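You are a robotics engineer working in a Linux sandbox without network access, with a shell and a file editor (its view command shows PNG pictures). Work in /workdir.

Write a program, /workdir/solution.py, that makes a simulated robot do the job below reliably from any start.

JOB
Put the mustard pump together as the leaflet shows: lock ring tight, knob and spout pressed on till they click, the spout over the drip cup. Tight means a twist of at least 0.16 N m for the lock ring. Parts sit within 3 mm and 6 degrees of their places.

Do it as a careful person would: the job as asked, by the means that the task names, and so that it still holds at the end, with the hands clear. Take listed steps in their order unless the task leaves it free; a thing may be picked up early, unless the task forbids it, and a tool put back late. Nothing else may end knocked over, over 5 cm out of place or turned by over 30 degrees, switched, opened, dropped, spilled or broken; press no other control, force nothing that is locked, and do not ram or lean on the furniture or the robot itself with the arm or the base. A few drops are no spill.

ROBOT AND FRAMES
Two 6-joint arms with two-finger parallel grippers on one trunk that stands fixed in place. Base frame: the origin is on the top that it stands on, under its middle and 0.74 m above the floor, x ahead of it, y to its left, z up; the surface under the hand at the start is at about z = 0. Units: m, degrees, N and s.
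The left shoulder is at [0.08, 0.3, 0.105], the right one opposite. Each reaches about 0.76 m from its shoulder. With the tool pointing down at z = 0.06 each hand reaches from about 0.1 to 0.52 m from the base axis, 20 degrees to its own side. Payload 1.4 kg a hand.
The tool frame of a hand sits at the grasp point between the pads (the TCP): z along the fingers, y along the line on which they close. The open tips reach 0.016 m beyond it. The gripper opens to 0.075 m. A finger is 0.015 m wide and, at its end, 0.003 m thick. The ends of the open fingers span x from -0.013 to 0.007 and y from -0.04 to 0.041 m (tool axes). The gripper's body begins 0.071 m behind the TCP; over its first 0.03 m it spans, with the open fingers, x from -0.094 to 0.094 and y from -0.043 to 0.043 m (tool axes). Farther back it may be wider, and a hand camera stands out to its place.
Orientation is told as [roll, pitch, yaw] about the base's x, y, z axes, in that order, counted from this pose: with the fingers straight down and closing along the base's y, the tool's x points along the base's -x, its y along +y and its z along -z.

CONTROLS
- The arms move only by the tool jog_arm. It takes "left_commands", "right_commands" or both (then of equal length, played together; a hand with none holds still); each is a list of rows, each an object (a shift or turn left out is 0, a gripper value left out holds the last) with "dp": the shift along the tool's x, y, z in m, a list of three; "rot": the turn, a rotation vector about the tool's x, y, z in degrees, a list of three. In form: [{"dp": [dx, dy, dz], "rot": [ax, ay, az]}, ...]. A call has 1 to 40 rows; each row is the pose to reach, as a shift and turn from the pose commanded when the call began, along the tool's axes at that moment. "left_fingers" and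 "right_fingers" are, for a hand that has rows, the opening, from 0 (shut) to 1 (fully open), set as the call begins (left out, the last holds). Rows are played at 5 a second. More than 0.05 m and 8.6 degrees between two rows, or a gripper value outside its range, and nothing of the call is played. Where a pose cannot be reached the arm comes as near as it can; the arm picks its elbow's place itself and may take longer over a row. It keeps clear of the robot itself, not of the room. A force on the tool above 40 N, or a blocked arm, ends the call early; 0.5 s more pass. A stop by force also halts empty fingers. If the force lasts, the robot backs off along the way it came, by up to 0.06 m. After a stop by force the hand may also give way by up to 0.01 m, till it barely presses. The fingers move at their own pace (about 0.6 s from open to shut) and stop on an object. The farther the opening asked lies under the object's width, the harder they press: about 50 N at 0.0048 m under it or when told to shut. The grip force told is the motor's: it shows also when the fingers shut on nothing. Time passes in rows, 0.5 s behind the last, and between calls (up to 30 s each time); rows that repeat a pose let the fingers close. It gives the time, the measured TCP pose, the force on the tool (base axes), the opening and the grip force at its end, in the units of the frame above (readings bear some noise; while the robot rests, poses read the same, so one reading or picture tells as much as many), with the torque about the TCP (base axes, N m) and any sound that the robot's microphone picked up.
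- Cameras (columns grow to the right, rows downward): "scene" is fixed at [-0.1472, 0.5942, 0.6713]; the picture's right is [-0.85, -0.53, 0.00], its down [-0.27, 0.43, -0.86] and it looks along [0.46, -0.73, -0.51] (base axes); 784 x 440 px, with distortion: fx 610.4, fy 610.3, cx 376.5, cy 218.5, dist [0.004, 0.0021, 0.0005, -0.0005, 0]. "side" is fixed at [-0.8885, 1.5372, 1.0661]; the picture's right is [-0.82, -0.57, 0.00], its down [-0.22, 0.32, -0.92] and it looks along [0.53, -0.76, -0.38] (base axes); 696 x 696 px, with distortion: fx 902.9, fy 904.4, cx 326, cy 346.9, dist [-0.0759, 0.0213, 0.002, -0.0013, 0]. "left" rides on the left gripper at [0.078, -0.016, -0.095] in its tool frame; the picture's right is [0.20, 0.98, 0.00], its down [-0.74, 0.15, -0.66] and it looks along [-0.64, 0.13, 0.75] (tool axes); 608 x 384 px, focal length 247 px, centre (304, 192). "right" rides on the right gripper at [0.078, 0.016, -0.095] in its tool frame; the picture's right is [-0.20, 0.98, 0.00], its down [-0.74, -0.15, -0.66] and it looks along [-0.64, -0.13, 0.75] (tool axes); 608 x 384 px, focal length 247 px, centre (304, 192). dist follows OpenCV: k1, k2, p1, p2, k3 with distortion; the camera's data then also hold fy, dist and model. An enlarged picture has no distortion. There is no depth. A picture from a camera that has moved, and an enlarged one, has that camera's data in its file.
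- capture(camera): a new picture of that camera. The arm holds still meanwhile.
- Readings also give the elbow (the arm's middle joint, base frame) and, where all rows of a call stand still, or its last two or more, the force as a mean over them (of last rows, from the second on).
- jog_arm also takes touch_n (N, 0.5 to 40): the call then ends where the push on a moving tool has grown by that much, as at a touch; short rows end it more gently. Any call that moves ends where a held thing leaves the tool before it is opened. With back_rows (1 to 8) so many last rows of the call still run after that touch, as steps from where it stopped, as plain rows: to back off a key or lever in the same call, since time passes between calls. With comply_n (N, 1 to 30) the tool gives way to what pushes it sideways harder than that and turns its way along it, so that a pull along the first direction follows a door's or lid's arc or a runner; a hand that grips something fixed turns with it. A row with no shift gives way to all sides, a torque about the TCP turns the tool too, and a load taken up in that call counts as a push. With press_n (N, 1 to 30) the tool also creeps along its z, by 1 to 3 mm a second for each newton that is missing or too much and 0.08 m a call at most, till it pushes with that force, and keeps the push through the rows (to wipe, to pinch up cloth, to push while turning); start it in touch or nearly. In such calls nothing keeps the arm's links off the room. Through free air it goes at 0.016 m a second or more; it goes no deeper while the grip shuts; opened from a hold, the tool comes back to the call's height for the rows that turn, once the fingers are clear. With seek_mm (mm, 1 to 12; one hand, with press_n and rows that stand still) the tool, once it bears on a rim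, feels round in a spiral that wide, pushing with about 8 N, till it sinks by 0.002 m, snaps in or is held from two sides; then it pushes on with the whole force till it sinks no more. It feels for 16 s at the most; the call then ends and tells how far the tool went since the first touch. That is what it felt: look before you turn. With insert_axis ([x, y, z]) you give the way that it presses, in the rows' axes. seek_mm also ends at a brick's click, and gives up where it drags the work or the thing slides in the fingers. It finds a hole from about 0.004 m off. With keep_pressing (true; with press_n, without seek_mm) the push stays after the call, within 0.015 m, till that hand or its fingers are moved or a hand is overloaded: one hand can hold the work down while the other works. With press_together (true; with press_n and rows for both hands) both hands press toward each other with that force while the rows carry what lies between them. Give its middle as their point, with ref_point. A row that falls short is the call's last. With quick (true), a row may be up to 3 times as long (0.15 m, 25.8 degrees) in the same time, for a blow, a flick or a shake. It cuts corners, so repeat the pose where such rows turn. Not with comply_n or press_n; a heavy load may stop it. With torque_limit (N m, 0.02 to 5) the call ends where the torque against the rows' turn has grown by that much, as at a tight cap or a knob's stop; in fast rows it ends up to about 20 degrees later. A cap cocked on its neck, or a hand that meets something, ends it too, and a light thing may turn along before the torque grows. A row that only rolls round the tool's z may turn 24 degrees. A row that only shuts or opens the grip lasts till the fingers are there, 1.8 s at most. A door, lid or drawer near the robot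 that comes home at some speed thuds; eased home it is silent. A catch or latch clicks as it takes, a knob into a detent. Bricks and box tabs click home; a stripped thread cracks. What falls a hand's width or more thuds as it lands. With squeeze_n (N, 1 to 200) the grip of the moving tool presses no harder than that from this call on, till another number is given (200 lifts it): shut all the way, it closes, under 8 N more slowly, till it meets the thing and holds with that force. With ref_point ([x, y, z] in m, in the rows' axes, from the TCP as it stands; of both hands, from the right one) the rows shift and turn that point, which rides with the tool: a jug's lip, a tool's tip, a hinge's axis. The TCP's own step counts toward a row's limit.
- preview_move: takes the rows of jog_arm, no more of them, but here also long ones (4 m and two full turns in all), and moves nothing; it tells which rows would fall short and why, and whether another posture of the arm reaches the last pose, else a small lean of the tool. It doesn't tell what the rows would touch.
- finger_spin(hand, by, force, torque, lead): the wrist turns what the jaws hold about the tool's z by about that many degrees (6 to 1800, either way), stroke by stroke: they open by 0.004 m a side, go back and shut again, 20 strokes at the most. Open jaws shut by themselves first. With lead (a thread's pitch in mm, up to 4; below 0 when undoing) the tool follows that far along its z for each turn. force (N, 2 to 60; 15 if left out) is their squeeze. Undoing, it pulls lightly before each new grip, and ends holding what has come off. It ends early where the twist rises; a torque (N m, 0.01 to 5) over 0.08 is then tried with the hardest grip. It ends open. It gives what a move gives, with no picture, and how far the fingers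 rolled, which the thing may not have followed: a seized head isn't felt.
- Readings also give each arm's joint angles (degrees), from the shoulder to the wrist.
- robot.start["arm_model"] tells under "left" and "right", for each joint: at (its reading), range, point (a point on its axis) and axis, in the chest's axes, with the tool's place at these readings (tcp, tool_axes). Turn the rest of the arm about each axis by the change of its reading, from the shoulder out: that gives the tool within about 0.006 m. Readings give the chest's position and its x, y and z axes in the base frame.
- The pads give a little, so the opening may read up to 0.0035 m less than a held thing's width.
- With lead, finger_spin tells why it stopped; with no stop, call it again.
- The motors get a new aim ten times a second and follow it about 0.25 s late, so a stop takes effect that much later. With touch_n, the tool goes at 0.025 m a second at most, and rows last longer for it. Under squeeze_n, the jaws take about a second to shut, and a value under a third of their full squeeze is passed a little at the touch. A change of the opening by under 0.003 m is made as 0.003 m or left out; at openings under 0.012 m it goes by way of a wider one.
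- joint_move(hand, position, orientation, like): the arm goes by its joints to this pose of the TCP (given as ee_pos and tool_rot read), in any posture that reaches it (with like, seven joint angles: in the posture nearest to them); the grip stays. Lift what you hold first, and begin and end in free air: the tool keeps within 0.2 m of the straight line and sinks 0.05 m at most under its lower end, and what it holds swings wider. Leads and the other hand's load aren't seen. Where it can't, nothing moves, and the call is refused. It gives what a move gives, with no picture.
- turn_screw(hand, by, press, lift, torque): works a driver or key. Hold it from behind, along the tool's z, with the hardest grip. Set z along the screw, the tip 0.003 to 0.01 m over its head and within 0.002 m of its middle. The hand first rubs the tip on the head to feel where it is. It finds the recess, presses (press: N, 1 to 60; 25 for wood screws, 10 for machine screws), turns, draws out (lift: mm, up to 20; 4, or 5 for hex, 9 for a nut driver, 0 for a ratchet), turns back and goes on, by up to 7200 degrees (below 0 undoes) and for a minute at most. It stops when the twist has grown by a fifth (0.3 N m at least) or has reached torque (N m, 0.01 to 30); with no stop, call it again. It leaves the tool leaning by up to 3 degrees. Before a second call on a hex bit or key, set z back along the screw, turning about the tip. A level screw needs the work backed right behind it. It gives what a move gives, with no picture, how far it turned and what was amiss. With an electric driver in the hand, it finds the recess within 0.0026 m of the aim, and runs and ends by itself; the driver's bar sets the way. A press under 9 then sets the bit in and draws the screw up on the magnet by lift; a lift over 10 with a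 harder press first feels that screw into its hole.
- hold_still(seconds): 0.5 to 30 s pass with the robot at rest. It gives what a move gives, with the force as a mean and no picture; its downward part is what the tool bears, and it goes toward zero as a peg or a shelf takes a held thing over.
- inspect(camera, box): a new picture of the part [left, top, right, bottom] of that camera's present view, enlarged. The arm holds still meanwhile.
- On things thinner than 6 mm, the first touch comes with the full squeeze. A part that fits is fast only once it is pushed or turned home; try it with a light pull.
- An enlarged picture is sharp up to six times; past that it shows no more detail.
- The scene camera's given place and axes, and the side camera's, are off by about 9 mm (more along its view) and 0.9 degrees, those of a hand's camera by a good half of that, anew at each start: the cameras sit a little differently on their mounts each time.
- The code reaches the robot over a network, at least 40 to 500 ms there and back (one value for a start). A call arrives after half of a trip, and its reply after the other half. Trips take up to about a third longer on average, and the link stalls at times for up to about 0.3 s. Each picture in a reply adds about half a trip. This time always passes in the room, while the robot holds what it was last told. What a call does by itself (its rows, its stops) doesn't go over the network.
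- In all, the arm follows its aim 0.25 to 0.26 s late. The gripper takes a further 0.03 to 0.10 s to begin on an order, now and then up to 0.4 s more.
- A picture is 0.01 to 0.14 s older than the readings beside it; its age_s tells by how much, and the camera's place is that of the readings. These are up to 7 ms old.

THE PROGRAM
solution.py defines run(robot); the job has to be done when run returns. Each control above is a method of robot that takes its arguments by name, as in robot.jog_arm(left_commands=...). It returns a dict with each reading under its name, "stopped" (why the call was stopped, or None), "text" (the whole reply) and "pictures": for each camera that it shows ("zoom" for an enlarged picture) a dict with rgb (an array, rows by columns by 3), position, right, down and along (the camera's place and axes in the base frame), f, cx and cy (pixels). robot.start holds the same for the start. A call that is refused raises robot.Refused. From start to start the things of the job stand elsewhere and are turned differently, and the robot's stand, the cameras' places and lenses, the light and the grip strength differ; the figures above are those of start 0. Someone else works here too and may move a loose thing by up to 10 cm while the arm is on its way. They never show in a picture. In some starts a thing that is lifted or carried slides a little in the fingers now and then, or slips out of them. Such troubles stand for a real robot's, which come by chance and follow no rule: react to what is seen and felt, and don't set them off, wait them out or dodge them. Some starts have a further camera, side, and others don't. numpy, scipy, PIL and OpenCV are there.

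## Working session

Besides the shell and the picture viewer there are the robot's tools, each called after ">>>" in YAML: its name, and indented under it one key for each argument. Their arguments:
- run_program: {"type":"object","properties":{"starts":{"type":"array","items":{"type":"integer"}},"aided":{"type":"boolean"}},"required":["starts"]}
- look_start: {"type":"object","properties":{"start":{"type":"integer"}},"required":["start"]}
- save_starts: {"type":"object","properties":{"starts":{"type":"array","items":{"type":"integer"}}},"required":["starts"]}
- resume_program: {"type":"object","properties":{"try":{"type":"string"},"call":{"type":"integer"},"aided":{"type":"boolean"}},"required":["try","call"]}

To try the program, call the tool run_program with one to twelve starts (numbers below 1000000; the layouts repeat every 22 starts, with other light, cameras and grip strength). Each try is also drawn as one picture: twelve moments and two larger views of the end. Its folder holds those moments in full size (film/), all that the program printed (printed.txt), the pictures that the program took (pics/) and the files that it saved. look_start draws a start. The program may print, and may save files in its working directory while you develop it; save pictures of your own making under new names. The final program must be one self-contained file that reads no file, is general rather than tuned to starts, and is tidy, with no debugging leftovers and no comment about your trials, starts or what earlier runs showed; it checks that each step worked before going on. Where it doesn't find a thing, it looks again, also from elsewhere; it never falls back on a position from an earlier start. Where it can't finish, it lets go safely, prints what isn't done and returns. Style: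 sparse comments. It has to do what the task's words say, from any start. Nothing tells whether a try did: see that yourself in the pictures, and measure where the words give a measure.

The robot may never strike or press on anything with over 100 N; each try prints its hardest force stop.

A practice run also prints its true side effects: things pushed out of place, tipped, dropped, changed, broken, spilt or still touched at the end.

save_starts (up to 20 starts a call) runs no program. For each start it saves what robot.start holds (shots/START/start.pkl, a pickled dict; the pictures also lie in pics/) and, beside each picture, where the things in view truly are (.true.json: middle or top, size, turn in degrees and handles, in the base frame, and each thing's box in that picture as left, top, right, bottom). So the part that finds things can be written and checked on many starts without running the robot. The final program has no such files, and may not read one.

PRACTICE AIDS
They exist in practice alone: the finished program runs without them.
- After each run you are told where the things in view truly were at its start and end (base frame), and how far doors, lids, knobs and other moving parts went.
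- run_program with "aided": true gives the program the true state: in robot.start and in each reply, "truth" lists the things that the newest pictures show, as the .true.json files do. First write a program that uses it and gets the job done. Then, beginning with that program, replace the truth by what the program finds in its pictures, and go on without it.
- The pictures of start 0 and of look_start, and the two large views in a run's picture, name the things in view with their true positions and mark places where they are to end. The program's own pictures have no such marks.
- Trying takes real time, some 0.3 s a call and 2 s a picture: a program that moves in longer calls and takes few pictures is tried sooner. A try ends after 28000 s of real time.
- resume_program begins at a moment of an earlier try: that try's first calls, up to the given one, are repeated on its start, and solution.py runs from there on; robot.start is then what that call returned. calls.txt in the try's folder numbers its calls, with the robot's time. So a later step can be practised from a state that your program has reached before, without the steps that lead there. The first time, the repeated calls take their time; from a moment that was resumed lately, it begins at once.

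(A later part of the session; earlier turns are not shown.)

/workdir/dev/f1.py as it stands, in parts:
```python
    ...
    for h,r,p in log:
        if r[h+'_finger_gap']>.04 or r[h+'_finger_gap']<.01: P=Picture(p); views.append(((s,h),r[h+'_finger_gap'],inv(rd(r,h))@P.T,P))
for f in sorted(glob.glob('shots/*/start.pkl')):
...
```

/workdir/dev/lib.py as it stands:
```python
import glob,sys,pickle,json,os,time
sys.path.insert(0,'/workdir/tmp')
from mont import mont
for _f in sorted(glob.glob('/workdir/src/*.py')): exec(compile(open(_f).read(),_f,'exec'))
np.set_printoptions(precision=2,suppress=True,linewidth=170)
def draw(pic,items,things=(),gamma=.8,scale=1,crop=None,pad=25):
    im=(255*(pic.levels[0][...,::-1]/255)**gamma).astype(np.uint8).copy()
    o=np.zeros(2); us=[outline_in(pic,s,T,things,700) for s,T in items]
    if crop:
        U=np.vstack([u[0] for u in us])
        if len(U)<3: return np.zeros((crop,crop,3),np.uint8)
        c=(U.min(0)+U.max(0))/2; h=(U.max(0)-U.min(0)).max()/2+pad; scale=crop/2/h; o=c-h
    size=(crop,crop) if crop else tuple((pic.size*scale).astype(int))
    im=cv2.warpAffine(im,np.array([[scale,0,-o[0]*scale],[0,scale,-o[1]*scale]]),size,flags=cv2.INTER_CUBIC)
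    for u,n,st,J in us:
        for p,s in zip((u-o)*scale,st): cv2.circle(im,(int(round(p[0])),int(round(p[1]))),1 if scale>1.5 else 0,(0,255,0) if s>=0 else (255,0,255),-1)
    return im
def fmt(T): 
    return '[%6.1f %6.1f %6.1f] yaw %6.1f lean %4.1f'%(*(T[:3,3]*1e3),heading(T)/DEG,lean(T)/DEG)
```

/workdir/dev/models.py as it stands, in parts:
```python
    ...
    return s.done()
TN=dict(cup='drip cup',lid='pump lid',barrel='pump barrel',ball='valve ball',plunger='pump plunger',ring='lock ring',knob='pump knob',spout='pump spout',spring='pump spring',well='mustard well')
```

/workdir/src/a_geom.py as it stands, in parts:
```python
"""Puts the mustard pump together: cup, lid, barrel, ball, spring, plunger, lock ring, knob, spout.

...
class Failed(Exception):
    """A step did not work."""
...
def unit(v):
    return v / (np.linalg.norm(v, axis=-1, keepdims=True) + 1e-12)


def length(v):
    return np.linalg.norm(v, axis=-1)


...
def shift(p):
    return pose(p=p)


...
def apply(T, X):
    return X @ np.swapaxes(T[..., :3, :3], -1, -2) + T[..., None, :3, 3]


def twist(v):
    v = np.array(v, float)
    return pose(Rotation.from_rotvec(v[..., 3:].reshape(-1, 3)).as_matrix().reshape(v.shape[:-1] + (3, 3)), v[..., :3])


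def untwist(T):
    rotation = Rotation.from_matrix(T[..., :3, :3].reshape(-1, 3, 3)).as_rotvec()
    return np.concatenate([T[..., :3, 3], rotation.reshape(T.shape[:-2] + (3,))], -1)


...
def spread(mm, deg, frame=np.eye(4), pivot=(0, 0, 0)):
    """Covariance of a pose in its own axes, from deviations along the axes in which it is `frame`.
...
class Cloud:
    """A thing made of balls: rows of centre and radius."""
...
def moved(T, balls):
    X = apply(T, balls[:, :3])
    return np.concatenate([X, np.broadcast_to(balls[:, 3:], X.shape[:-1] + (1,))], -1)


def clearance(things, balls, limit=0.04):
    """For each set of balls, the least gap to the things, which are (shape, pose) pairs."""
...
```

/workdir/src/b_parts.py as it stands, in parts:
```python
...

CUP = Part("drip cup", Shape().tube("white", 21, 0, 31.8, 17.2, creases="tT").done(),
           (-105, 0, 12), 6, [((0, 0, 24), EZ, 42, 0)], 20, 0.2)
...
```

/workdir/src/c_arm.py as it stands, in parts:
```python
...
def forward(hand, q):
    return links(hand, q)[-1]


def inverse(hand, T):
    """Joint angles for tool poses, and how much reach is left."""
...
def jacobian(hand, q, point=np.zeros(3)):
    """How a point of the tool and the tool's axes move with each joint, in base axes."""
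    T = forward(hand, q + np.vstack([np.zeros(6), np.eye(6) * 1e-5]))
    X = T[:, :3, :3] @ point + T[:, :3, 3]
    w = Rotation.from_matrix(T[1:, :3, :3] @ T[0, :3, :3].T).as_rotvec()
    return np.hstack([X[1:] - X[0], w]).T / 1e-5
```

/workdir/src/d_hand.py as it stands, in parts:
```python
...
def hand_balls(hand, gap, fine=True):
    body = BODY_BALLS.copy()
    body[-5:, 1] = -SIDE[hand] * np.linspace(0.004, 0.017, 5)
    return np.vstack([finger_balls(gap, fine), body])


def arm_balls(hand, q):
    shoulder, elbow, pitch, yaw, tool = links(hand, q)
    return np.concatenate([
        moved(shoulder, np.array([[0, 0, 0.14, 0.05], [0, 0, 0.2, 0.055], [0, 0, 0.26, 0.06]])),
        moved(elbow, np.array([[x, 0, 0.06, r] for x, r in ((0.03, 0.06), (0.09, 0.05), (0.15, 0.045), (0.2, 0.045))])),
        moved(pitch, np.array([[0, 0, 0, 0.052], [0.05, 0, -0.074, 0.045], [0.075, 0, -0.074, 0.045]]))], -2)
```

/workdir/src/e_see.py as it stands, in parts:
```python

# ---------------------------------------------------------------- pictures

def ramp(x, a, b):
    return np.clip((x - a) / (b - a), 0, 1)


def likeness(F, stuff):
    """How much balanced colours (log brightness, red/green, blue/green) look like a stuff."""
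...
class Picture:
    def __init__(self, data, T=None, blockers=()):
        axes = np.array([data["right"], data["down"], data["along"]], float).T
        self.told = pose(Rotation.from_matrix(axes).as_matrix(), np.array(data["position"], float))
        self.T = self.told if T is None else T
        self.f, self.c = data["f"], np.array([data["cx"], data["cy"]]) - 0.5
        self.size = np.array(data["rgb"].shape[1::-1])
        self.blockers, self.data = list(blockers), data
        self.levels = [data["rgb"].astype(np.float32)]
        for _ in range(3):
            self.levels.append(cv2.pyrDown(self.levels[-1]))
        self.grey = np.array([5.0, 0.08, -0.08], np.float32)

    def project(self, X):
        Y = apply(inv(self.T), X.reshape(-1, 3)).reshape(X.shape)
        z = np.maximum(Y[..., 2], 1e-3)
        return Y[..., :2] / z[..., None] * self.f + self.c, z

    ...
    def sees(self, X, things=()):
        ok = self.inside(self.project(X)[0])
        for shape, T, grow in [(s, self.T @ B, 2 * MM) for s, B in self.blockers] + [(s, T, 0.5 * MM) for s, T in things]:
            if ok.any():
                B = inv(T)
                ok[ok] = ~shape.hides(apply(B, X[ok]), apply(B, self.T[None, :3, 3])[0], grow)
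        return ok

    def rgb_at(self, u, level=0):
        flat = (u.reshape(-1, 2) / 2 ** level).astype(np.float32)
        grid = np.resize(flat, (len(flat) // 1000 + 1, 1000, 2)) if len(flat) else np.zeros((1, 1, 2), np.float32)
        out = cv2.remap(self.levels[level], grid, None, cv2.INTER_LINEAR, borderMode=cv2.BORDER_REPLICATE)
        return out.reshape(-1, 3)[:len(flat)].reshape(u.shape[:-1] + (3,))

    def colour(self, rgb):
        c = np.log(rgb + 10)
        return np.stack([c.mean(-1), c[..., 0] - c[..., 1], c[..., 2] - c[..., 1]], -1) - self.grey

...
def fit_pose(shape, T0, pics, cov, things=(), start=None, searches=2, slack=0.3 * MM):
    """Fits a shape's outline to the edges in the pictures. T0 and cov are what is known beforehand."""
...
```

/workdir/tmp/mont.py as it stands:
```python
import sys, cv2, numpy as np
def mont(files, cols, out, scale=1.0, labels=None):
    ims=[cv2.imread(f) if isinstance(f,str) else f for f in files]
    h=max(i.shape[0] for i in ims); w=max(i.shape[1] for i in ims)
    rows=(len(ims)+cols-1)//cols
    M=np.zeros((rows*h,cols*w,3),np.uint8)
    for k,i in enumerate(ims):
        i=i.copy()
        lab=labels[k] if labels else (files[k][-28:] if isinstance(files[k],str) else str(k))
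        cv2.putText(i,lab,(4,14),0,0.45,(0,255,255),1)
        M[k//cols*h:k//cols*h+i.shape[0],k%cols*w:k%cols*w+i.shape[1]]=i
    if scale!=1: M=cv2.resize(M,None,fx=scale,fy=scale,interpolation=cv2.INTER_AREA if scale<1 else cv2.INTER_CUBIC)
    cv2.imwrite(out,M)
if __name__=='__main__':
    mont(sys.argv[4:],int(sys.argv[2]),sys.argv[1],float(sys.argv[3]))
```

```bash
cd /workdir && cat > src/f_belief.py <<'E'


# ---------------------------------------------------------------- what is known

JOINT_OFFSETS = np.array([0.7, 0.9, 1.2, 2.2, 2.2, 2.2]) * DEG
JOINT_PLAY = np.array([0.08, 0.12, 0.12, 0.2, 0.25, 0.4]) * DEG


class Belief:
    """A joint Gaussian estimate of frames that hang on one another: hands, cameras and things."""

    def __init__(self):
        self.frames, self.slots, self.q = {}, {}, {}
        self.x, self.P = np.zeros(0), np.zeros((0, 0))

    def __contains__(self, name):
        return name in self.frames

    def renew(self, key, cov, keep=0.0):
        if key not in self.slots:
            self.slots[key] = slice(len(self.x), len(self.x) + 6)
            self.x, self.P = np.pad(self.x, (0, 6)), np.pad(self.P, (0, 6))
        i = self.slots[key]
        self.x[i] *= keep
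        self.P[i] *= keep
        self.P[:, i] *= keep
        self.P[i, i] += cov

    def put(self, name, parent, T, cov):
        """Hangs a frame, whose pose in the room is T, on a parent."""
        self.frames[name] = parent, inv(self.pose(parent)) @ T
        self.renew(name, cov)

    def set_joints(self, hand, q):
        if hand not in self.q:
            self.renew(hand, np.diag(JOINT_OFFSETS ** 2))
        change = np.abs(q - self.q.get(hand, np.inf)).max()
        if change > 0.3 * DEG:
            keep = 0.85 * np.exp(-change / (25 * DEG))
            self.renew((hand, "play"), np.diag(JOINT_PLAY ** 2) * (1 - keep ** 2), keep)
        self.q[hand] = q

    def joint_error(self, hand, x=None):
        x = self.x if x is None else x
        return x[..., self.slots[hand]] + x[..., self.slots[hand, "play"]]

    def pose(self, name, x=None):
        x = self.x if x is None else x
        if name is None:
            return np.eye(4)
        if name in SIDE:
            return forward(name, self.q[name] + self.joint_error(name, x))
        parent, base = self.frames[name]
        return self.pose(parent, x) @ base @ twist(x[..., self.slots[name]])

    def relation(self, a, b):
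        """The pose of b in a's frame, and how it changes with the state."""
        X = self.x + np.eye(len(self.x) + 1, len(self.x), -1) * 1e-6
        T = inv(self.pose(a, X)) @ self.pose(b, X)
        return T[0], untwist(inv(T[0]) @ T[1:]).T / 1e-6

    def doubt(self, a, b):
        A = self.relation(a, b)[1]
        return A @ self.P @ A.T + 1e-12 * np.eye(6)

    def absorb(self, camera, name, T, info):
        """Takes in that a thing was fitted at T in a camera's frame."""
        x0 = self.x.copy()
        for _ in range(3):
            now, A = self.relation(camera, name)
            PA = self.P @ A.T
            S = A @ PA + 1e-12 * np.eye(6)
            self.x = x0 + PA @ np.linalg.solve(S, untwist(inv(now) @ T) + A @ (self.x - x0))
        self.P -= PA @ np.linalg.solve(np.eye(6) + info @ S, info) @ PA.T
        self.P = (self.P + self.P.T) / 2
E
cat > src/g_motion.py <<'E'


# ---------------------------------------------------------------- moving

STIFFNESS = np.array([80, 80, 80, 40, 10, 10])
FRICTION = np.array([0.25, 0.7, -0.85, 1.0, -0.55, 0.6]) * DEG
OPENING = 0.075
RAISED = np.array([0, -25, 85, 60, 90, 0]) * DEG


def shake(rows, first, last):
    """Alternating joint offsets that work the joints through their friction."""
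    return (np.linspace(first, last, rows) * (-1) ** np.arange(rows))[:, None] * FRICTION


def read_tool(reply, hand):
    R = Rotation.from_euler("xyz", reply[hand + "_tool_rot"], degrees=True).as_matrix()
    return pose(R, np.array(reply[hand + "_ee_pos"])) @ DOWN


class Arm:
    def __init__(self, room, hand):
        self.room, self.hand, self.camera = room, hand, hand + " camera"
        self.aim, self.held, self.gap = self.q, None, OPENING

    @property
    def q(self):
        return self.room.belief.q[self.hand]

    @property
    def other(self):
        return next(arm for arm in self.room.arms if arm is not self)

    def tool(self, q=None):
        return forward(self.hand, (self.q if q is None else q) + self.room.belief.joint_error(self.hand))

    def carried(self, name):
        """The pose in the tool's frame of something that rides on it."""
        return inv(self.tool()) @ self.room.belief.pose(name)

    def solve(self, T):
        """Joint angles for tool poses, and how far they keep from the arm's limits."""
        q, left = inverse(self.hand, T)
        q = q - self.room.belief.joint_error(self.hand)
        return q, np.minimum(np.minimum(q - LIMITS[0], LIMITS[1] - q).min(-1), (left - 0.004) * 8)

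    def load(self):
        return np.zeros((0, 4)) if self.held is None else moved(self.carried(self.held), self.held.balls)

    def cloud(self, q=None):
        q = self.q if q is None else q
        hand = moved(self.tool(q), hand_balls(self.hand, self.gap, False))
        return Cloud(np.vstack([hand, arm_balls(self.hand, q)])), np.eye(4)

    def room_left(self, qs, things, gap=None, fine=False, load=np.zeros((0, 4))):
        """The least gap between the arm and the things, or the arm itself, at each set of joint angles."""
        gap, T = self.gap if gap is None else gap, self.tool(qs)
        arm = arm_balls(self.hand, qs + self.room.belief.joint_error(self.hand))
        rough = moved(T, np.vstack([hand_balls(self.hand, gap, False), load]))
        own = (length(rough[:, ::2, None, :3] - arm[:, None, :6, :3]) - rough[:, ::2, None, 3]).min((1, 2)) - 0.035
        hand = moved(T, np.vstack([hand_balls(self.hand, gap), load])) if fine else rough
        return np.minimum(np.minimum(clearance(things, hand), clearance(things, arm)), own)

    def give(self, q, force, point=np.zeros(3), torque=np.zeros(3)):
        """How far the aim must lie from q for the soft joints to bear a force at a point of the tool."""
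        return jacobian(self.hand, q, point).T @ np.r_[force, torque] / STIFFNESS

    def play(self, aims, **options):
        """Plays rows of joint angles. Gives the last reply."""
        if "fingers" in options:
            options[self.hand + "_fingers"] = float(np.clip(options.pop("fingers") / OPENING, 0, 1))
        for k in range(0, len(aims), 40):
            chunk = np.array(aims[k:k + 40])
            steps = untwist(inv(forward(self.hand, self.aim)) @ forward(self.hand, chunk))
            options[self.hand + "_commands"] = [{"dp": s[:3].tolist(), "rot": (s[3:] / DEG).tolist()} for s in steps]
            reply = self.room.read(self.room.robot.jog_arm(**options))
            self.aim = self.q if reply["stopped"] else chunk[-1]
            if reply["stopped"]:
                break
        return reply

    def rows(self, corners, pace=1.0):
        """Evenly paced rows through the corners, from the present aim, that start and end gently."""
        way = [self.aim] + list(corners)
        fine = np.vstack([way[0]] + [np.linspace(a, b, 41)[1:] for a, b in zip(way, way[1:])])
        T = forward(self.hand, fine)
        step = untwist(inv(T[:-1]) @ T[1:])
        cost = np.max([length(step[:, :3]) / 0.04, length(step[:, 3:]) / (7.5 * DEG),
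                       np.abs(np.diff(fine, axis=0)).max(1) / (9 * DEG)], axis=0)
        s = np.r_[0, np.cumsum(cost + 1e-9)] / pace
        n = int(s[-1]) + 3
        speed = np.minimum(np.minimum(np.arange(1, n + 1), np.arange(n, 0, -1)), 2.5)
        at = np.cumsum(speed) / speed.sum() * s[-1]
        return np.stack([np.interp(at, s, joint) for joint in fine.T], -1)

    def route(self, goal, things, gap):
        """Corners of a free way through the joints' space."""
        load, rng = self.load(), self.room.rng
        ends = np.array([self.q, goal])
        tight = np.minimum(self.room_left(ends, things, gap, load=load) - 0.003, 0.025)

        def free(a, b):
            qs = np.linspace(a, b, int(np.abs(a - b).max() / (2.5 * DEG)) + 3)
            need = (tight + 0.08 * np.abs(qs[:, None] - ends).max(-1)).min(1).clip(None, 0.025)
            return (self.room_left(qs, things, gap, load=load) >= need).all()

        if free(*ends):
            return [goal]
        for count in (40, 120, 300):
            nodes = ends[0] + rng.choice([0, 0, 0.3, 0.5, 0.7, 1, 1], (count, 1)) * (ends[1] - ends[0])
            nodes[:, 1:4] += rng.uniform(0, 1, (count, 1)) ** 1.5 * (RAISED - nodes)[:, 1:4]
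            nodes += rng.normal(size=nodes.shape) * rng.uniform(0, count / 8 * DEG, (count, 1))
            nodes = nodes.clip(LIMITS[0] + 4 * DEG, LIMITS[1] - 4 * DEG)
            nodes = np.vstack([ends, nodes[self.room_left(nodes, things, gap, load=load) > tight.min()]])
            W = cdist(nodes * [1, 1, 1, 0.7, 0.5, 0.4], nodes * [1, 1, 1, 0.7, 0.5, 0.4]) + 0.25
            W[0, 1] = W[1, 0] = 0
            checked = set()
            for _ in range(3 * count):
                before, way = shortest_path(W, "D", return_predecessors=True, indices=1)[1], [0]
                if before[0] < 0:
                    break
                while way[-1] != 1:
                    way.append(before[way[-1]])
                for a, b in zip(way, way[1:]):
                    if (a, b) not in checked and not free(nodes[a], nodes[b]):
                        W[a, b] = W[b, a] = 0
                        break
                    checked.add((a, b))
                else:
                    return list(nodes[way[1:]])
        return None

    def travel(self, goal, fingers=None):
        """Goes to joint angles round whatever is in the way."""
        gap = self.gap if fingers is None else max(self.gap, fingers)
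        corners = self.route(goal, self.room.things(self.held) + [self.other.cloud()], gap)
        if corners is None and self.other.held is None and not self.other.parked():
            self.other.park()
            corners = self.route(goal, self.room.things(self.held) + [self.other.cloud()], gap)
        if corners is None:
            raise Failed("no free way for the %s arm" % self.hand)
        rows = np.vstack([self.rows(corners, 0.75 if self.held else 1.0), [goal] * 3])
        self.check(self.play(rows, **({} if fingers is None else {"fingers": fingers})))

    def check(self, reply):
        if reply["stopped"]:
            raise Failed("the %s arm was stopped: %s" % (self.hand, reply["stopped"]))

    def rest(self):
        return RAISED - np.array([40, 0, 0, 0, 0, 0]) * DEG

    def parked(self):
        return np.abs(self.q - self.rest()).max() < 6 * DEG

    def park(self):
        if not self.parked():
            self.travel(self.rest())

    def line(self, T, step=0.01):
        """Joint angles along a straight way of the tool from its aim to T."""
        start = self.tool(self.aim)
        d = untwist(inv(start) @ T)
        n = int(max(length(d[:3]), length(d[3:]) * 0.15) / step) + 1
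        return self.solve(start @ twist(np.linspace(0, 1, n + 1)[1:, None] * d))[0].clip(*LIMITS)

    def glide(self, T, step=0.01, **options):
        qs = self.line(T, step)
        self.check(self.play(np.vstack([qs, qs[-1]]), **options))

    def settle(self, T, within=1.5 * MM, tries=3, step=0.008):
        """Brings the tool to rest at T. Gives how far off it is."""
        for _ in range(tries):
            qs = self.line(T, step)
            self.check(self.play(np.vstack([qs, qs[-1] + shake(10, 2.3, 0.8), qs[-1]])))
            self.aim = self.aim + 0.6 * (self.q - self.aim)
            off = length(self.tool()[:3, 3] - T[:3, 3])
            if off < within:
                break
        return off
E
cat > src/h_room.py <<'E'


# ---------------------------------------------------------------- the room

def grid(xs, ys, z):
    return np.array([(x, y, z) for x in xs for y in ys], float)


class Room:
    """The robot, what it knows of its surroundings, and its ways of looking."""

    def __init__(self, robot):
        self.robot, self.belief, self.rng = robot, Belief(), np.random.default_rng(1)
        self.arms, self.mounts, self.lenses, self.greys, self.clutter = [], {}, {}, {}, []
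        self.read(robot.start)
        self.arms = [Arm(self, hand) for hand in SIDE]
        for arm in self.arms:
            pic = self.lenses[arm.camera] = Picture(robot.start["pictures"][arm.hand])
            self.mounts[arm.camera] = inv(read_tool(robot.start, arm.hand)) @ pic.T
            self.belief.put(arm.camera, arm.hand, pic.T, spread((3.5, 3.5, 5.5), 0.35))
        pic = self.lenses["scene"] = Picture(robot.start["pictures"]["scene"])
        self.belief.put("scene", None, pic.T, spread((6, 6, 12), 0.6))

    def read(self, reply):
        for hand in SIDE:
            self.belief.set_joints(hand, inverse(hand, read_tool(reply, hand))[0])
        for arm in self.arms:
            arm.gap = reply[arm.hand + "_finger_gap"]
        return reply

    def pose(self, name):
        return self.belief.pose(name)

    def shape(self, name):
        return {"board": BOARD, "well": WELL}.get(name) or name.shape

    def solids(self, *without):
        """The board, the well and the parts whose places are known."""
        return [(self.shape(name), self.pose(name)) for name in ["board", "well"] + PARTS
                if name in self.belief and name not in without]

    def things(self, *without):
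        """Everything that an arm has to keep clear of."""
        behind = [(shape, self.pose("board")) for shape in (LEAFLET, WALL)] if "board" in self.belief else []
        return FIXTURES + behind + self.solids(*without) + self.clutter

    def screens(self, camera, *without):
        """Everything that may stand in a camera's view."""
        return self.solids(*without) + FIXTURES[1:] + [arm.cloud() for arm in self.arms if arm.camera != camera]

    def picture(self, camera, points=None):
        """A new picture, enlarged round the points if there are any."""
        name, lens = camera.split()[0], self.lenses[camera]
        if points is None:
            data = self.robot.capture(camera=name)["pictures"][name]
        else:
            lens.T = self.pose(camera)
            u = lens.project(points)[0].clip(0, lens.size)
            half = np.minimum(np.maximum(np.ptp(u, axis=0) / lens.size, 1 / 6).max(), 1) * lens.size / 2
            middle = ((u.min(0) + u.max(0)) / 2).clip(half, lens.size - half)
            box = np.r_[middle - half, middle + half].round().astype(int).tolist()
            data = self.robot.inspect(camera=name, box=box)["pictures"]["zoom"]
        pic = Picture(data)
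        pic.camera = camera
        for arm in self.arms:
            if arm.camera == camera:
                self.belief.set_joints(name, inverse(name, pic.told @ inv(self.mounts[camera]))[0])
                pic.blockers = self.blockers(arm, arm.gap)
        pic.T, pic.grey = self.pose(camera), self.greys.get(camera, pic.grey)
        return pic

    def blockers(self, arm, gap):
        B = inv(arm.carried(arm.camera))
        return [(FINGERS[side], B @ shift([0, side * gap / 2, 0])) for side in (1, -1)] + [(PALM, B)]

    def observe(self, pic, name, least=0.45, searches=1, without=()):
        """Fits a thing in a picture and, if it is really seen there, takes that in. Gives the fit."""
        pic.T = self.pose(pic.camera)
        fit = fit_pose(self.shape(name), self.pose(name), [pic], self.belief.doubt(pic.camera, name),
                       self.screens(pic.camera, name, *without), searches=searches)
        fit.good = fit.score > least and fit.count > 20
        if fit.good:
            self.belief.absorb(pic.camera, name, inv(pic.T) @ fit.T, fit.info)
            pic.T = self.pose(pic.camera)
        return fit

    def sight_fingers(self, arm):
        """Finds how the camera sits on the hand, from the open fingers."""
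        pic = self.picture(arm.camera, apply(arm.tool(), np.array([[0, 0.06, -0.03], [0, -0.06, -0.03], [0, 0, 0.04]])))
        pic.blockers = []
        fit = fit_pose(OPEN_FINGERS, arm.tool(), [pic], self.belief.doubt(arm.camera, arm.hand))
        if fit.score > 0.6:
            self.belief.absorb(arm.camera, arm.hand, inv(pic.T) @ fit.T, fit.info)
        return fit.score > 0.6

    def find_board(self, pics):
        """The board's rough place: where it is bluer than round it, with the yellow jar in its middle."""
        places = grid(np.arange(0.2, 0.52, 0.008), np.arange(-0.5, 0.5, 0.008), 0)
        inner = grid((-0.13, -0.07, 0, 0.07, 0.13), (-0.28, -0.22, -0.16, 0.16, 0.22, 0.28), 0.012)
        outer = np.vstack([grid((-0.17, 0.17), np.linspace(-0.28, 0.28, 8), 0.005),
                           grid(np.linspace(-0.13, 0.13, 5), (-0.32, 0.32), 0.005)])
        jar = np.vstack([grid((-0.05, 0, 0.05), (-0.04, 0, 0.04), z) for z in (0.05, 0.13)])
        score = 0
        for pic in pics:
            colours = lambda X: pic.colour(pic.rgb_at(pic.project(places[:, None] + X)[0], 1))
            blue = lambda F: (F[..., 2] - F[..., 1] - np.median(F[..., 2] - F[..., 1])).clip(0, 0.4).mean(1)
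            F = colours(jar)
            score = score + blue(colours(inner)) - blue(colours(outer)) + 0.3 * likeness(F, "yellow").mean(1)
        return shift(places[score.argmax()])

    def balance(self, pic):
        """Sets a picture's grey from the board's colour."""
        X = apply(self.pose("board"), grid(np.linspace(-0.14, 0.14, 15), np.linspace(-0.29, 0.29, 30), 0.012))
        X = X[pic.sees(X, self.screens(pic.camera, "board"))]
        if len(X) > 40:
            pic.grey = pic.grey + np.median(pic.colour(pic.rgb_at(pic.project(X)[0])), axis=0) - BOARD_COLOUR
            self.greys[pic.camera] = pic.grey

    def register(self, pic):
        """Sets a picture right by the well and the board. Tells whether either was seen."""
        pic.T = self.pose(pic.camera)
        self.balance(pic)
        seen = [self.observe(pic, name, 0.4, 2).good for name in ("well", "board")]
        self.balance(pic)
        return any(seen)

    def high_views(self, arm, cells, count=250):
        """Random postures well above the table: joint angles, and how well each shows each cell."""
        q = self.rng.uniform(np.array([-70, -40, 45, 35, 45, -112]) * DEG, np.array([80, 45, 125, 84, 135, 112]) * DEG,
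                             (40 * count, 6))
        C = arm.tool(q) @ arm.carried(arm.camera)
        Y = apply(inv(C), cells[:: len(cells) // 20 + 1])
        ahead = ((np.abs(Y[..., 0]) < Y[..., 2]) & (np.abs(Y[..., 1] / Y[..., 2] + 0.35) < 0.4)).mean(1)
        low = moved(arm.tool(q), hand_balls(arm.hand, OPENING, False))
        height = (low[..., 2] - low[..., 3]).min(1)
        keep = np.flatnonzero((ahead > 0.3) & (height > 0.19) & (height < 0.32))[:2 * count]
        keep = keep[arm.room_left(q[keep], self.things() + [arm.other.cloud()], OPENING) > 0.035][:count]
        lens, worth = self.lenses[arm.camera], []
        lens.blockers = self.blockers(arm, OPENING)
        for lens.T in C[keep]:
            ray = lens.T[:3, 3] - cells
            worth.append(lens.sees(cells, self.solids("board")) * unit(ray)[:, 2] * 0.35 / length(ray).clip(0.3))
        return q[keep], C[keep, :3, 3], np.array(worth)

    def survey(self, arm, cells, count, pics):
        """Takes pictures from above that add the most to what the pictures so far show of the cells."""
        q, eyes, worth = self.high_views(arm, cells)
        if not len(q):
            return
        rays = unit(eyes[:, None] - cells)
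        for _ in range(count):
            known = np.zeros(worth.shape)
            for pic in pics:
                alike = ramp((rays * unit(pic.T[:3, 3] - cells)).sum(-1), 0.5, 1)
                known += pic.sees(cells, self.solids("board")) * (0.3 + alike)
            gain = (worth * np.exp(-known)).sum(1)
            arm.travel(q[(gain * (1 - 0.05 * np.abs(q - arm.q).max(1))).argmax()], OPENING)
            pic = self.picture(arm.camera)
            if self.register(pic):
                pics.append(pic)

    def calibrate(self):
        """Raises the arms, finds the board and takes the first pictures of it."""
        for arm in self.arms:
            up = arm.solve(shift([0, 0, 0.07]) @ arm.tool())[0].clip(LIMITS[0], LIMITS[1] - 3 * DEG)
            arm.check(arm.play(arm.rows([up, np.r_[up[0], RAISED[1:]], arm.rest()]), fingers=OPENING))
        scene = self.picture("scene", apply(self.lenses["scene"].T, np.array([[-1, -1, 0.1], [1, 1, 0.1]])))
        B = self.find_board([scene])
        self.belief.put("board", None, B, spread((20, 20, 0.3), (0.03, 0.03, 1.5)))
        self.belief.put("well", "board", B @ shift([0, 0, 0.012]), spread((2, 2, 0.1), (0.03, 0.03, 1)))
        pics = [scene] * self.register(scene)
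        cells = apply(B, grid(np.linspace(-0.27, 0.18, 12), np.linspace(-0.42, 0.42, 22), 0.03))
        for arm in self.arms:
            self.sight_fingers(arm)
            self.survey(arm, cells, 5, pics)
            self.sight_fingers(arm)
            arm.park()
        return pics
E
python - <<'E'
s=open('/workdir/src/e_see.py').read()
s=s.replace('''def ramp(x''','''BOARD_COLOUR = np.array([-0.45, -0.25, 0.22])


def ramp(x''',1)
open('/workdir/src/e_see.py','w').write(s)
E
cat >> dev/lib.py <<'E'
TN={'drip cup':'drip cup','lid':'pump lid','barrel':'pump barrel','ball':'valve ball','plunger':'pump plunger','lock ring':'lock ring','knob':'pump knob','spout':'pump spout','spring':'pump spring'}
class Tap:
    """dev wrapper of the robot: logs calls, keeps the newest truth"""
    def __init__(s,robot):
        s.robot=robot; s.start=robot.start; s.truth={t['name']:t for t in robot.start.get('truth',[])}; s.n=0; s.clock=0; s.last=robot.start
        s.Refused=robot.Refused; s.f=open('log.txt','w'); s.t0=time.process_time()
    def log(s,*a): print('#%d t%.0f c%.0f'%(s.n,s.clock,time.process_time()-s.t0),*a,file=s.f,flush=True)
    def __getattr__(s,k):
        def call(**kw):
            r=getattr(s.robot,k)(**kw); s.n+=1
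            for t in r.get('truth') or []: s.truth[t['name']]=t
            if 'clock' in r: s.clock=r['clock']; s.last=r
            if r.get('stopped'): s.log('STOPPED',r['stopped'])
            for key in r:
                if 'sound' in key or 'hear' in key: s.log('SOUND',key,r[key])
            return r
        return call
def instrument(tap,save=False):
    global fit_pose
    orig=Room.observe
    def observe(self,pic,name,*a,**k):
        T0=self.pose(name); fit=orig(self,pic,name,*a,**k); nm=getattr(name,'name',name); c=self.shape(name).centre
        tap.log('  obs',pic.camera[:5],nm,'score %.2f n %d'%(fit.score,fit.count),'' if fit.good else 'BAD','moved',(apply(fit.T,c[None])-apply(T0,c[None]))[0]*1e3,'%.1f deg'%(length(untwist(inv(T0)@fit.T)[3:])/DEG))
        if save: cv2.imwrite('o%03d_%s_%s.jpg'%(tap.n,pic.camera[0],nm.replace(' ','')),draw(pic,[(self.shape(name),self.pose(name))],self.screens(pic.camera,name,*k.get('without',())))[::(1 if pic.camera=='scene' else -1),::(1 if pic.camera=='scene' else -1)])
        return fit
    Room.observe=observe
def slim(p): return dict(data=p.data,T=p.T,camera=p.camera,blockers=[B for s,B in p.blockers],grey=p.grey)
def fat(d):
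    p=Picture(d['data'],d['T'],list(zip((FINGERS[1],FINGERS[-1],PALM),d['blockers']))); p.camera=d['camera']; p.grey=d['grey']; return p
E
cat > solution.py <<'E'
exec(open('/workdir/dev/lib.py').read())
def run(robot):
    tap=Tap(robot); instrument(tap,True); room=Room(tap)
    pics=room.calibrate(); b=room.belief
    for h in SIDE: tap.log(h,b.x[b.slots[h]]/DEG,b.x[b.slots[h+' camera']]/([MM]*3+[DEG]*3),np.sqrt(np.diag(b.P))[b.slots[h]]/DEG)
    tap.log(fmt(room.pose('board')),fmt(room.pose('well')),tap.truth['mustard well']['centre'])
    pickle.dump(([slim(p) for p in pics],room.pose('board'),room.pose('well'),tap.truth),open('survey.pkl','wb'))
E
```

```text
(no output)
```

>>> run_program:
  starts: [8]
  aided: true

```text
start 8: the program ran to its end; ended at 69 s after 29 calls; force stops 0; side effects: none; picture: runs/013_start8/film.png
truly, at the start (base frame, m): drip cup middle [0.5, -0.253, 0.028], turned 50.0 degrees; pump lid middle [0.474, 0.06, 0.029], turned 174.0 degrees; pump barrel middle [0.244, -0.065, 0.076], turned -144.0 degrees; valve ball middle [0.29, -0.32, 0.03], turned 90.0 degrees; pump spring middle [0.39, -0.08, 0.057], turned -90.0 degrees; pump plunger middle [0.506, -0.386, 0.052], turned 144.0 degrees; lock ring middle [0.24, -0.385, 0.024], turned 164.0 degrees; pump knob middle [0.467, -0.467, 0.028], turned -142.0 degrees; pump spout middle [0.361, -0.442, 0.021], turned -105.0 degrees; red napkin middle [0.481, 0.276, 0.018], its own corners [[0.499, 0.269, 0.008], [0.533, 0.195, 0.01], [0.459, 0.161, 0.001], [0.379, 0.378, 0.001]], 33% lying open; blue peg tin middle [0.27, 0.34, 0.015], turned -90.0 degrees; clothes peg middle [0.26, 0.245, 0.006], turned -90.0 degrees; mustard well middle [0.34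, -0.207, 0.077], turned -89.0 degrees; blue drying board middle [0.375, -0.205, 0.019], turned -90.0 degrees; green fry carton middle [0.37, 0.54, 0.012], turned -90.0 degrees; yellow t-shirt middle [0.341, -0.682, 0.032], its own corners (two of the hem, then the upper outer ends) [[0.345, -0.761, 0.001], [0.337, -0.689, 0.001], [0.439, -0.633, 0.001], [0.264, -0.737, 0.001]], the middle of its top edge [0.363, -0.598, 0.005], 21% lying open
truly, at the end (base frame, m): drip cup middle [0.5, -0.253, 0.028], turned 50.0 degrees; pump lid middle [0.474, 0.06, 0.029], turned 174.0 degrees; pump barrel middle [0.244, -0.065, 0.076], turned -144.0 degrees; valve ball middle [0.29, -0.32, 0.03], turned 90.0 degrees; pump spring middle [0.39, -0.08, 0.057], turned -90.0 degrees; pump plunger middle [0.506, -0.386, 0.052], turned 144.0 degrees; lock ring middle [0.24, -0.385, 0.024], turned 164.0 degrees; pump knob middle [0.467, -0.467, 0.028], turned -142.0 degrees; pump spout middle [0.361, -0.442, 0.021], turned -105.0 degrees; red fry carton middle [0.21, 0.54, 0.012], turned -90.0 degrees; green fry carton middle [0.37, 0.54, 0.012], turned -90.0 degrees; blue peg tin middle [0.27, 0.34, 0.015], turned -90.0 degrees; pizza box lid flap middle [0.285, 0.625, 0.002], turned to 0.0 degrees (shut 90.0, open 0.0); yellow t-shirt middle [0.341, -0.682, 0.032], its own corners (two of the hem, then the upper outer ends) [[0.345, -0.761, 0.001], [0.337, -0.689, 0.001], [0.439, -0.633, 0.001], [0.264, -0.737, 0.001]], the middle of its top edge [0.363, -0.598, 0.005], 21% lying open; mustard well middle [0.34, -0.207, 0.077], turned -89.0 degrees; clothes peg middle [0.26, 0.245, 0.006], turned -90.0 degrees
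truly, parts that move: pizza box lid flap turns from 90 (shut) to 0 (open) degrees: 0 at the start, 0 to 0 on the way, 0 at the end
```

```bash
cd /workdir; ls; ls src dev runs; wc -l src/* dev/*.py; cat solution.py; cat runs/013_start8/log.txt | head -80; ls runs/013_start8
```

```text
dev
pics
runs
shots
solution.py
src
start0
tmp
dev:
__pycache__
ba.py
f1.py
f2.py
fitk.py
k0.py
kin0.py
lib.py
m1.py
m2.py
m3.py
m4.py
m5.py
m6.py
models.py
sfm.py
sfm2.py
t1.py
t2.py
t3.py
t4.py
t5.py
t6.py
t7.py

runs:
002_start1
004_start19
005_start19
006_start14
007_start14
008_start3
009_start3
010_start3
011_start4
011_start8
012_start0
012_start4
012_start8
013_start8

src:
a_geom.py
b_parts.py
c_arm.py
d_hand.py
e_see.py
f_belief.py
g_motion.py
h_room.py
  281 src/a_geom.py
   93 src/b_parts.py
   50 src/c_arm.py
   70 src/d_hand.py
  162 src/e_see.py
   75 src/f_belief.py
  179 src/g_motion.py
  178 src/h_room.py
   99 dev/ba.py
   21 dev/f1.py
   46 dev/f2.py
   33 dev/fitk.py
   48 dev/k0.py
   18 dev/kin0.py
   48 dev/lib.py
    7 dev/m1.py
    9 dev/m2.py
    8 dev/m3.py
   15 dev/m4.py
   11 dev/m5.py
   12 dev/m6.py
   42 dev/models.py
   75 dev/sfm.py
   69 dev/sfm2.py
   17 dev/t1.py
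   21 dev/t2.py
   21 dev/t3.py
    5 dev/t4.py
    5 dev/t5.py
   10 dev/t6.py
    8 dev/t7.py
 1736 total
exec(open('/workdir/dev/lib.py').read())
def run(robot):
    tap=Tap(robot); instrument(tap,True); room=Room(tap)
    pics=room.calibrate(); b=room.belief
    for h in SIDE: tap.log(h,b.x[b.slots[h]]/DEG,b.x[b.slots[h+' camera']]/([MM]*3+[DEG]*3),np.sqrt(np.diag(b.P))[b.slots[h]]/DEG)
    tap.log(fmt(room.pose('board')),fmt(room.pose('well')),tap.truth['mustard well']['centre'])
    pickle.dump(([slim(p) for p in pics],room.pose('board'),room.pose('well'),tap.truth),open('survey.pkl','wb'))
#3 t8 c0   obs scene well score 0.58 n 450  moved [-11.57 -15.26   7.59] 1.0 deg
#3 t8 c0   obs scene board score 0.37 n 401 BAD moved [2.36 4.99 2.94] 0.5 deg
#6 t13 c1   obs left  well score 0.64 n 405  moved [4.83 1.47 3.64] 1.4 deg
#6 t13 c1   obs left  board score 0.51 n 319  moved [-1.15  1.12 -0.17] 1.5 deg
#8 t16 c1   obs left  well score 0.72 n 370  moved [ 0.22 -1.64  1.43] 0.2 deg
#8 t16 c1   obs left  board score 0.35 n 331 BAD moved [-0.08  0.03 -0.17] 0.2 deg
#10 t21 c1   obs left  well score 0.00 n 0 BAD moved [0. 0. 0.] 0.0 deg
#10 t21 c1   obs left  board score 0.72 n 209  moved [-3.48  1.19 -4.95] 0.5 deg
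#12 t27 c1   obs left  well score 0.34 n 327 BAD moved [ 2.34  0.79 -0.5 ] 0.3 deg
#12 t27 c1   obs left  board score 0.54 n 288  moved [ 3.32  0.58 -0.05] 0.2 deg
#14 t32 c2   obs left  well score 0.77 n 256  moved [-2.05 -2.05  0.38] 0.4 deg
#14 t32 c2   obs left  board score 0.62 n 300  moved [ 0.32  0.01 -0.31] 0.2 deg
#19 t45 c2   obs right well score 0.69 n 337  moved [4.9  4.74 3.73] 2.8 deg
#19 t45 c2   obs right board score 0.55 n 208  moved [ 0.36 -0.24  0.62] 0.3 deg
#21 t48 c2   obs right well score 0.70 n 296  moved [ 1.38 -3.14 -1.22] 0.4 deg
#21 t48 c2   obs right board score 0.69 n 128  moved [ 0.12 -0.13 -0.1 ] 0.1 deg
#23 t51 c2   obs right well score 0.62 n 303  moved [-0.37  0.86  0.65] 0.1 deg
#23 t51 c2   obs right board score 0.51 n 383  moved [ 0.14 -0.04 -0.04] 0.2 deg
#25 t58 c3   obs right well score 0.80 n 101  moved [1.56 0.31 0.36] 0.4 deg
#25 t58 c3   obs right board score 0.51 n 150  moved [ 0.12 -0.34  0.16] 0.2 deg
#27 t64 c3   obs right well score 0.71 n 107  moved [ 1.13 -4.49  0.37] 0.4 deg
#27 t64 c3   obs right board score 0.19 n 257 BAD moved [ 0.07 -0.16 -0.33] 0.1 deg
#29 t69 c3 left [ 0.21  0.34 -0.37  0.39  2.    1.3 ] [ 1.13 -2.02 -5.67  0.46 -0.29 -0.33] [0.18 0.27 0.38 0.3  0.2  0.38]
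#29 t69 c3 right [ 0.16 -0.37  0.19 -0.75 -0.26 -2.37] [-1.84 -6.07  0.31  0.2   0.28  0.22] [0.29 0.24 0.3  0.21 0.19 0.34]
#29 t69 c3 [ 378.4 -203.3    0.0] yaw    0.3 lean  0.0 [ 378.6 -204.5   12.0] yaw    1.3 lean  0.0 [0.34, -0.207, 0.077]
calls.txt
film
film.png
log.txt
o003_s_board.jpg
o003_s_well.jpg
o006_l_board.jpg
o006_l_well.jpg
o008_l_board.jpg
o008_l_well.jpg
o010_l_board.jpg
o010_l_well.jpg
o012_l_board.jpg
o012_l_well.jpg
o014_l_board.jpg
o014_l_well.jpg
o019_r_board.jpg
o019_r_well.jpg
o021_r_board.jpg
o021_r_well.jpg
o023_r_board.jpg
o023_r_well.jpg
o025_r_board.jpg
o025_r_well.jpg
o027_r_board.jpg
o027_r_well.jpg
pics
printed.txt
solution.py
survey.pkl
```

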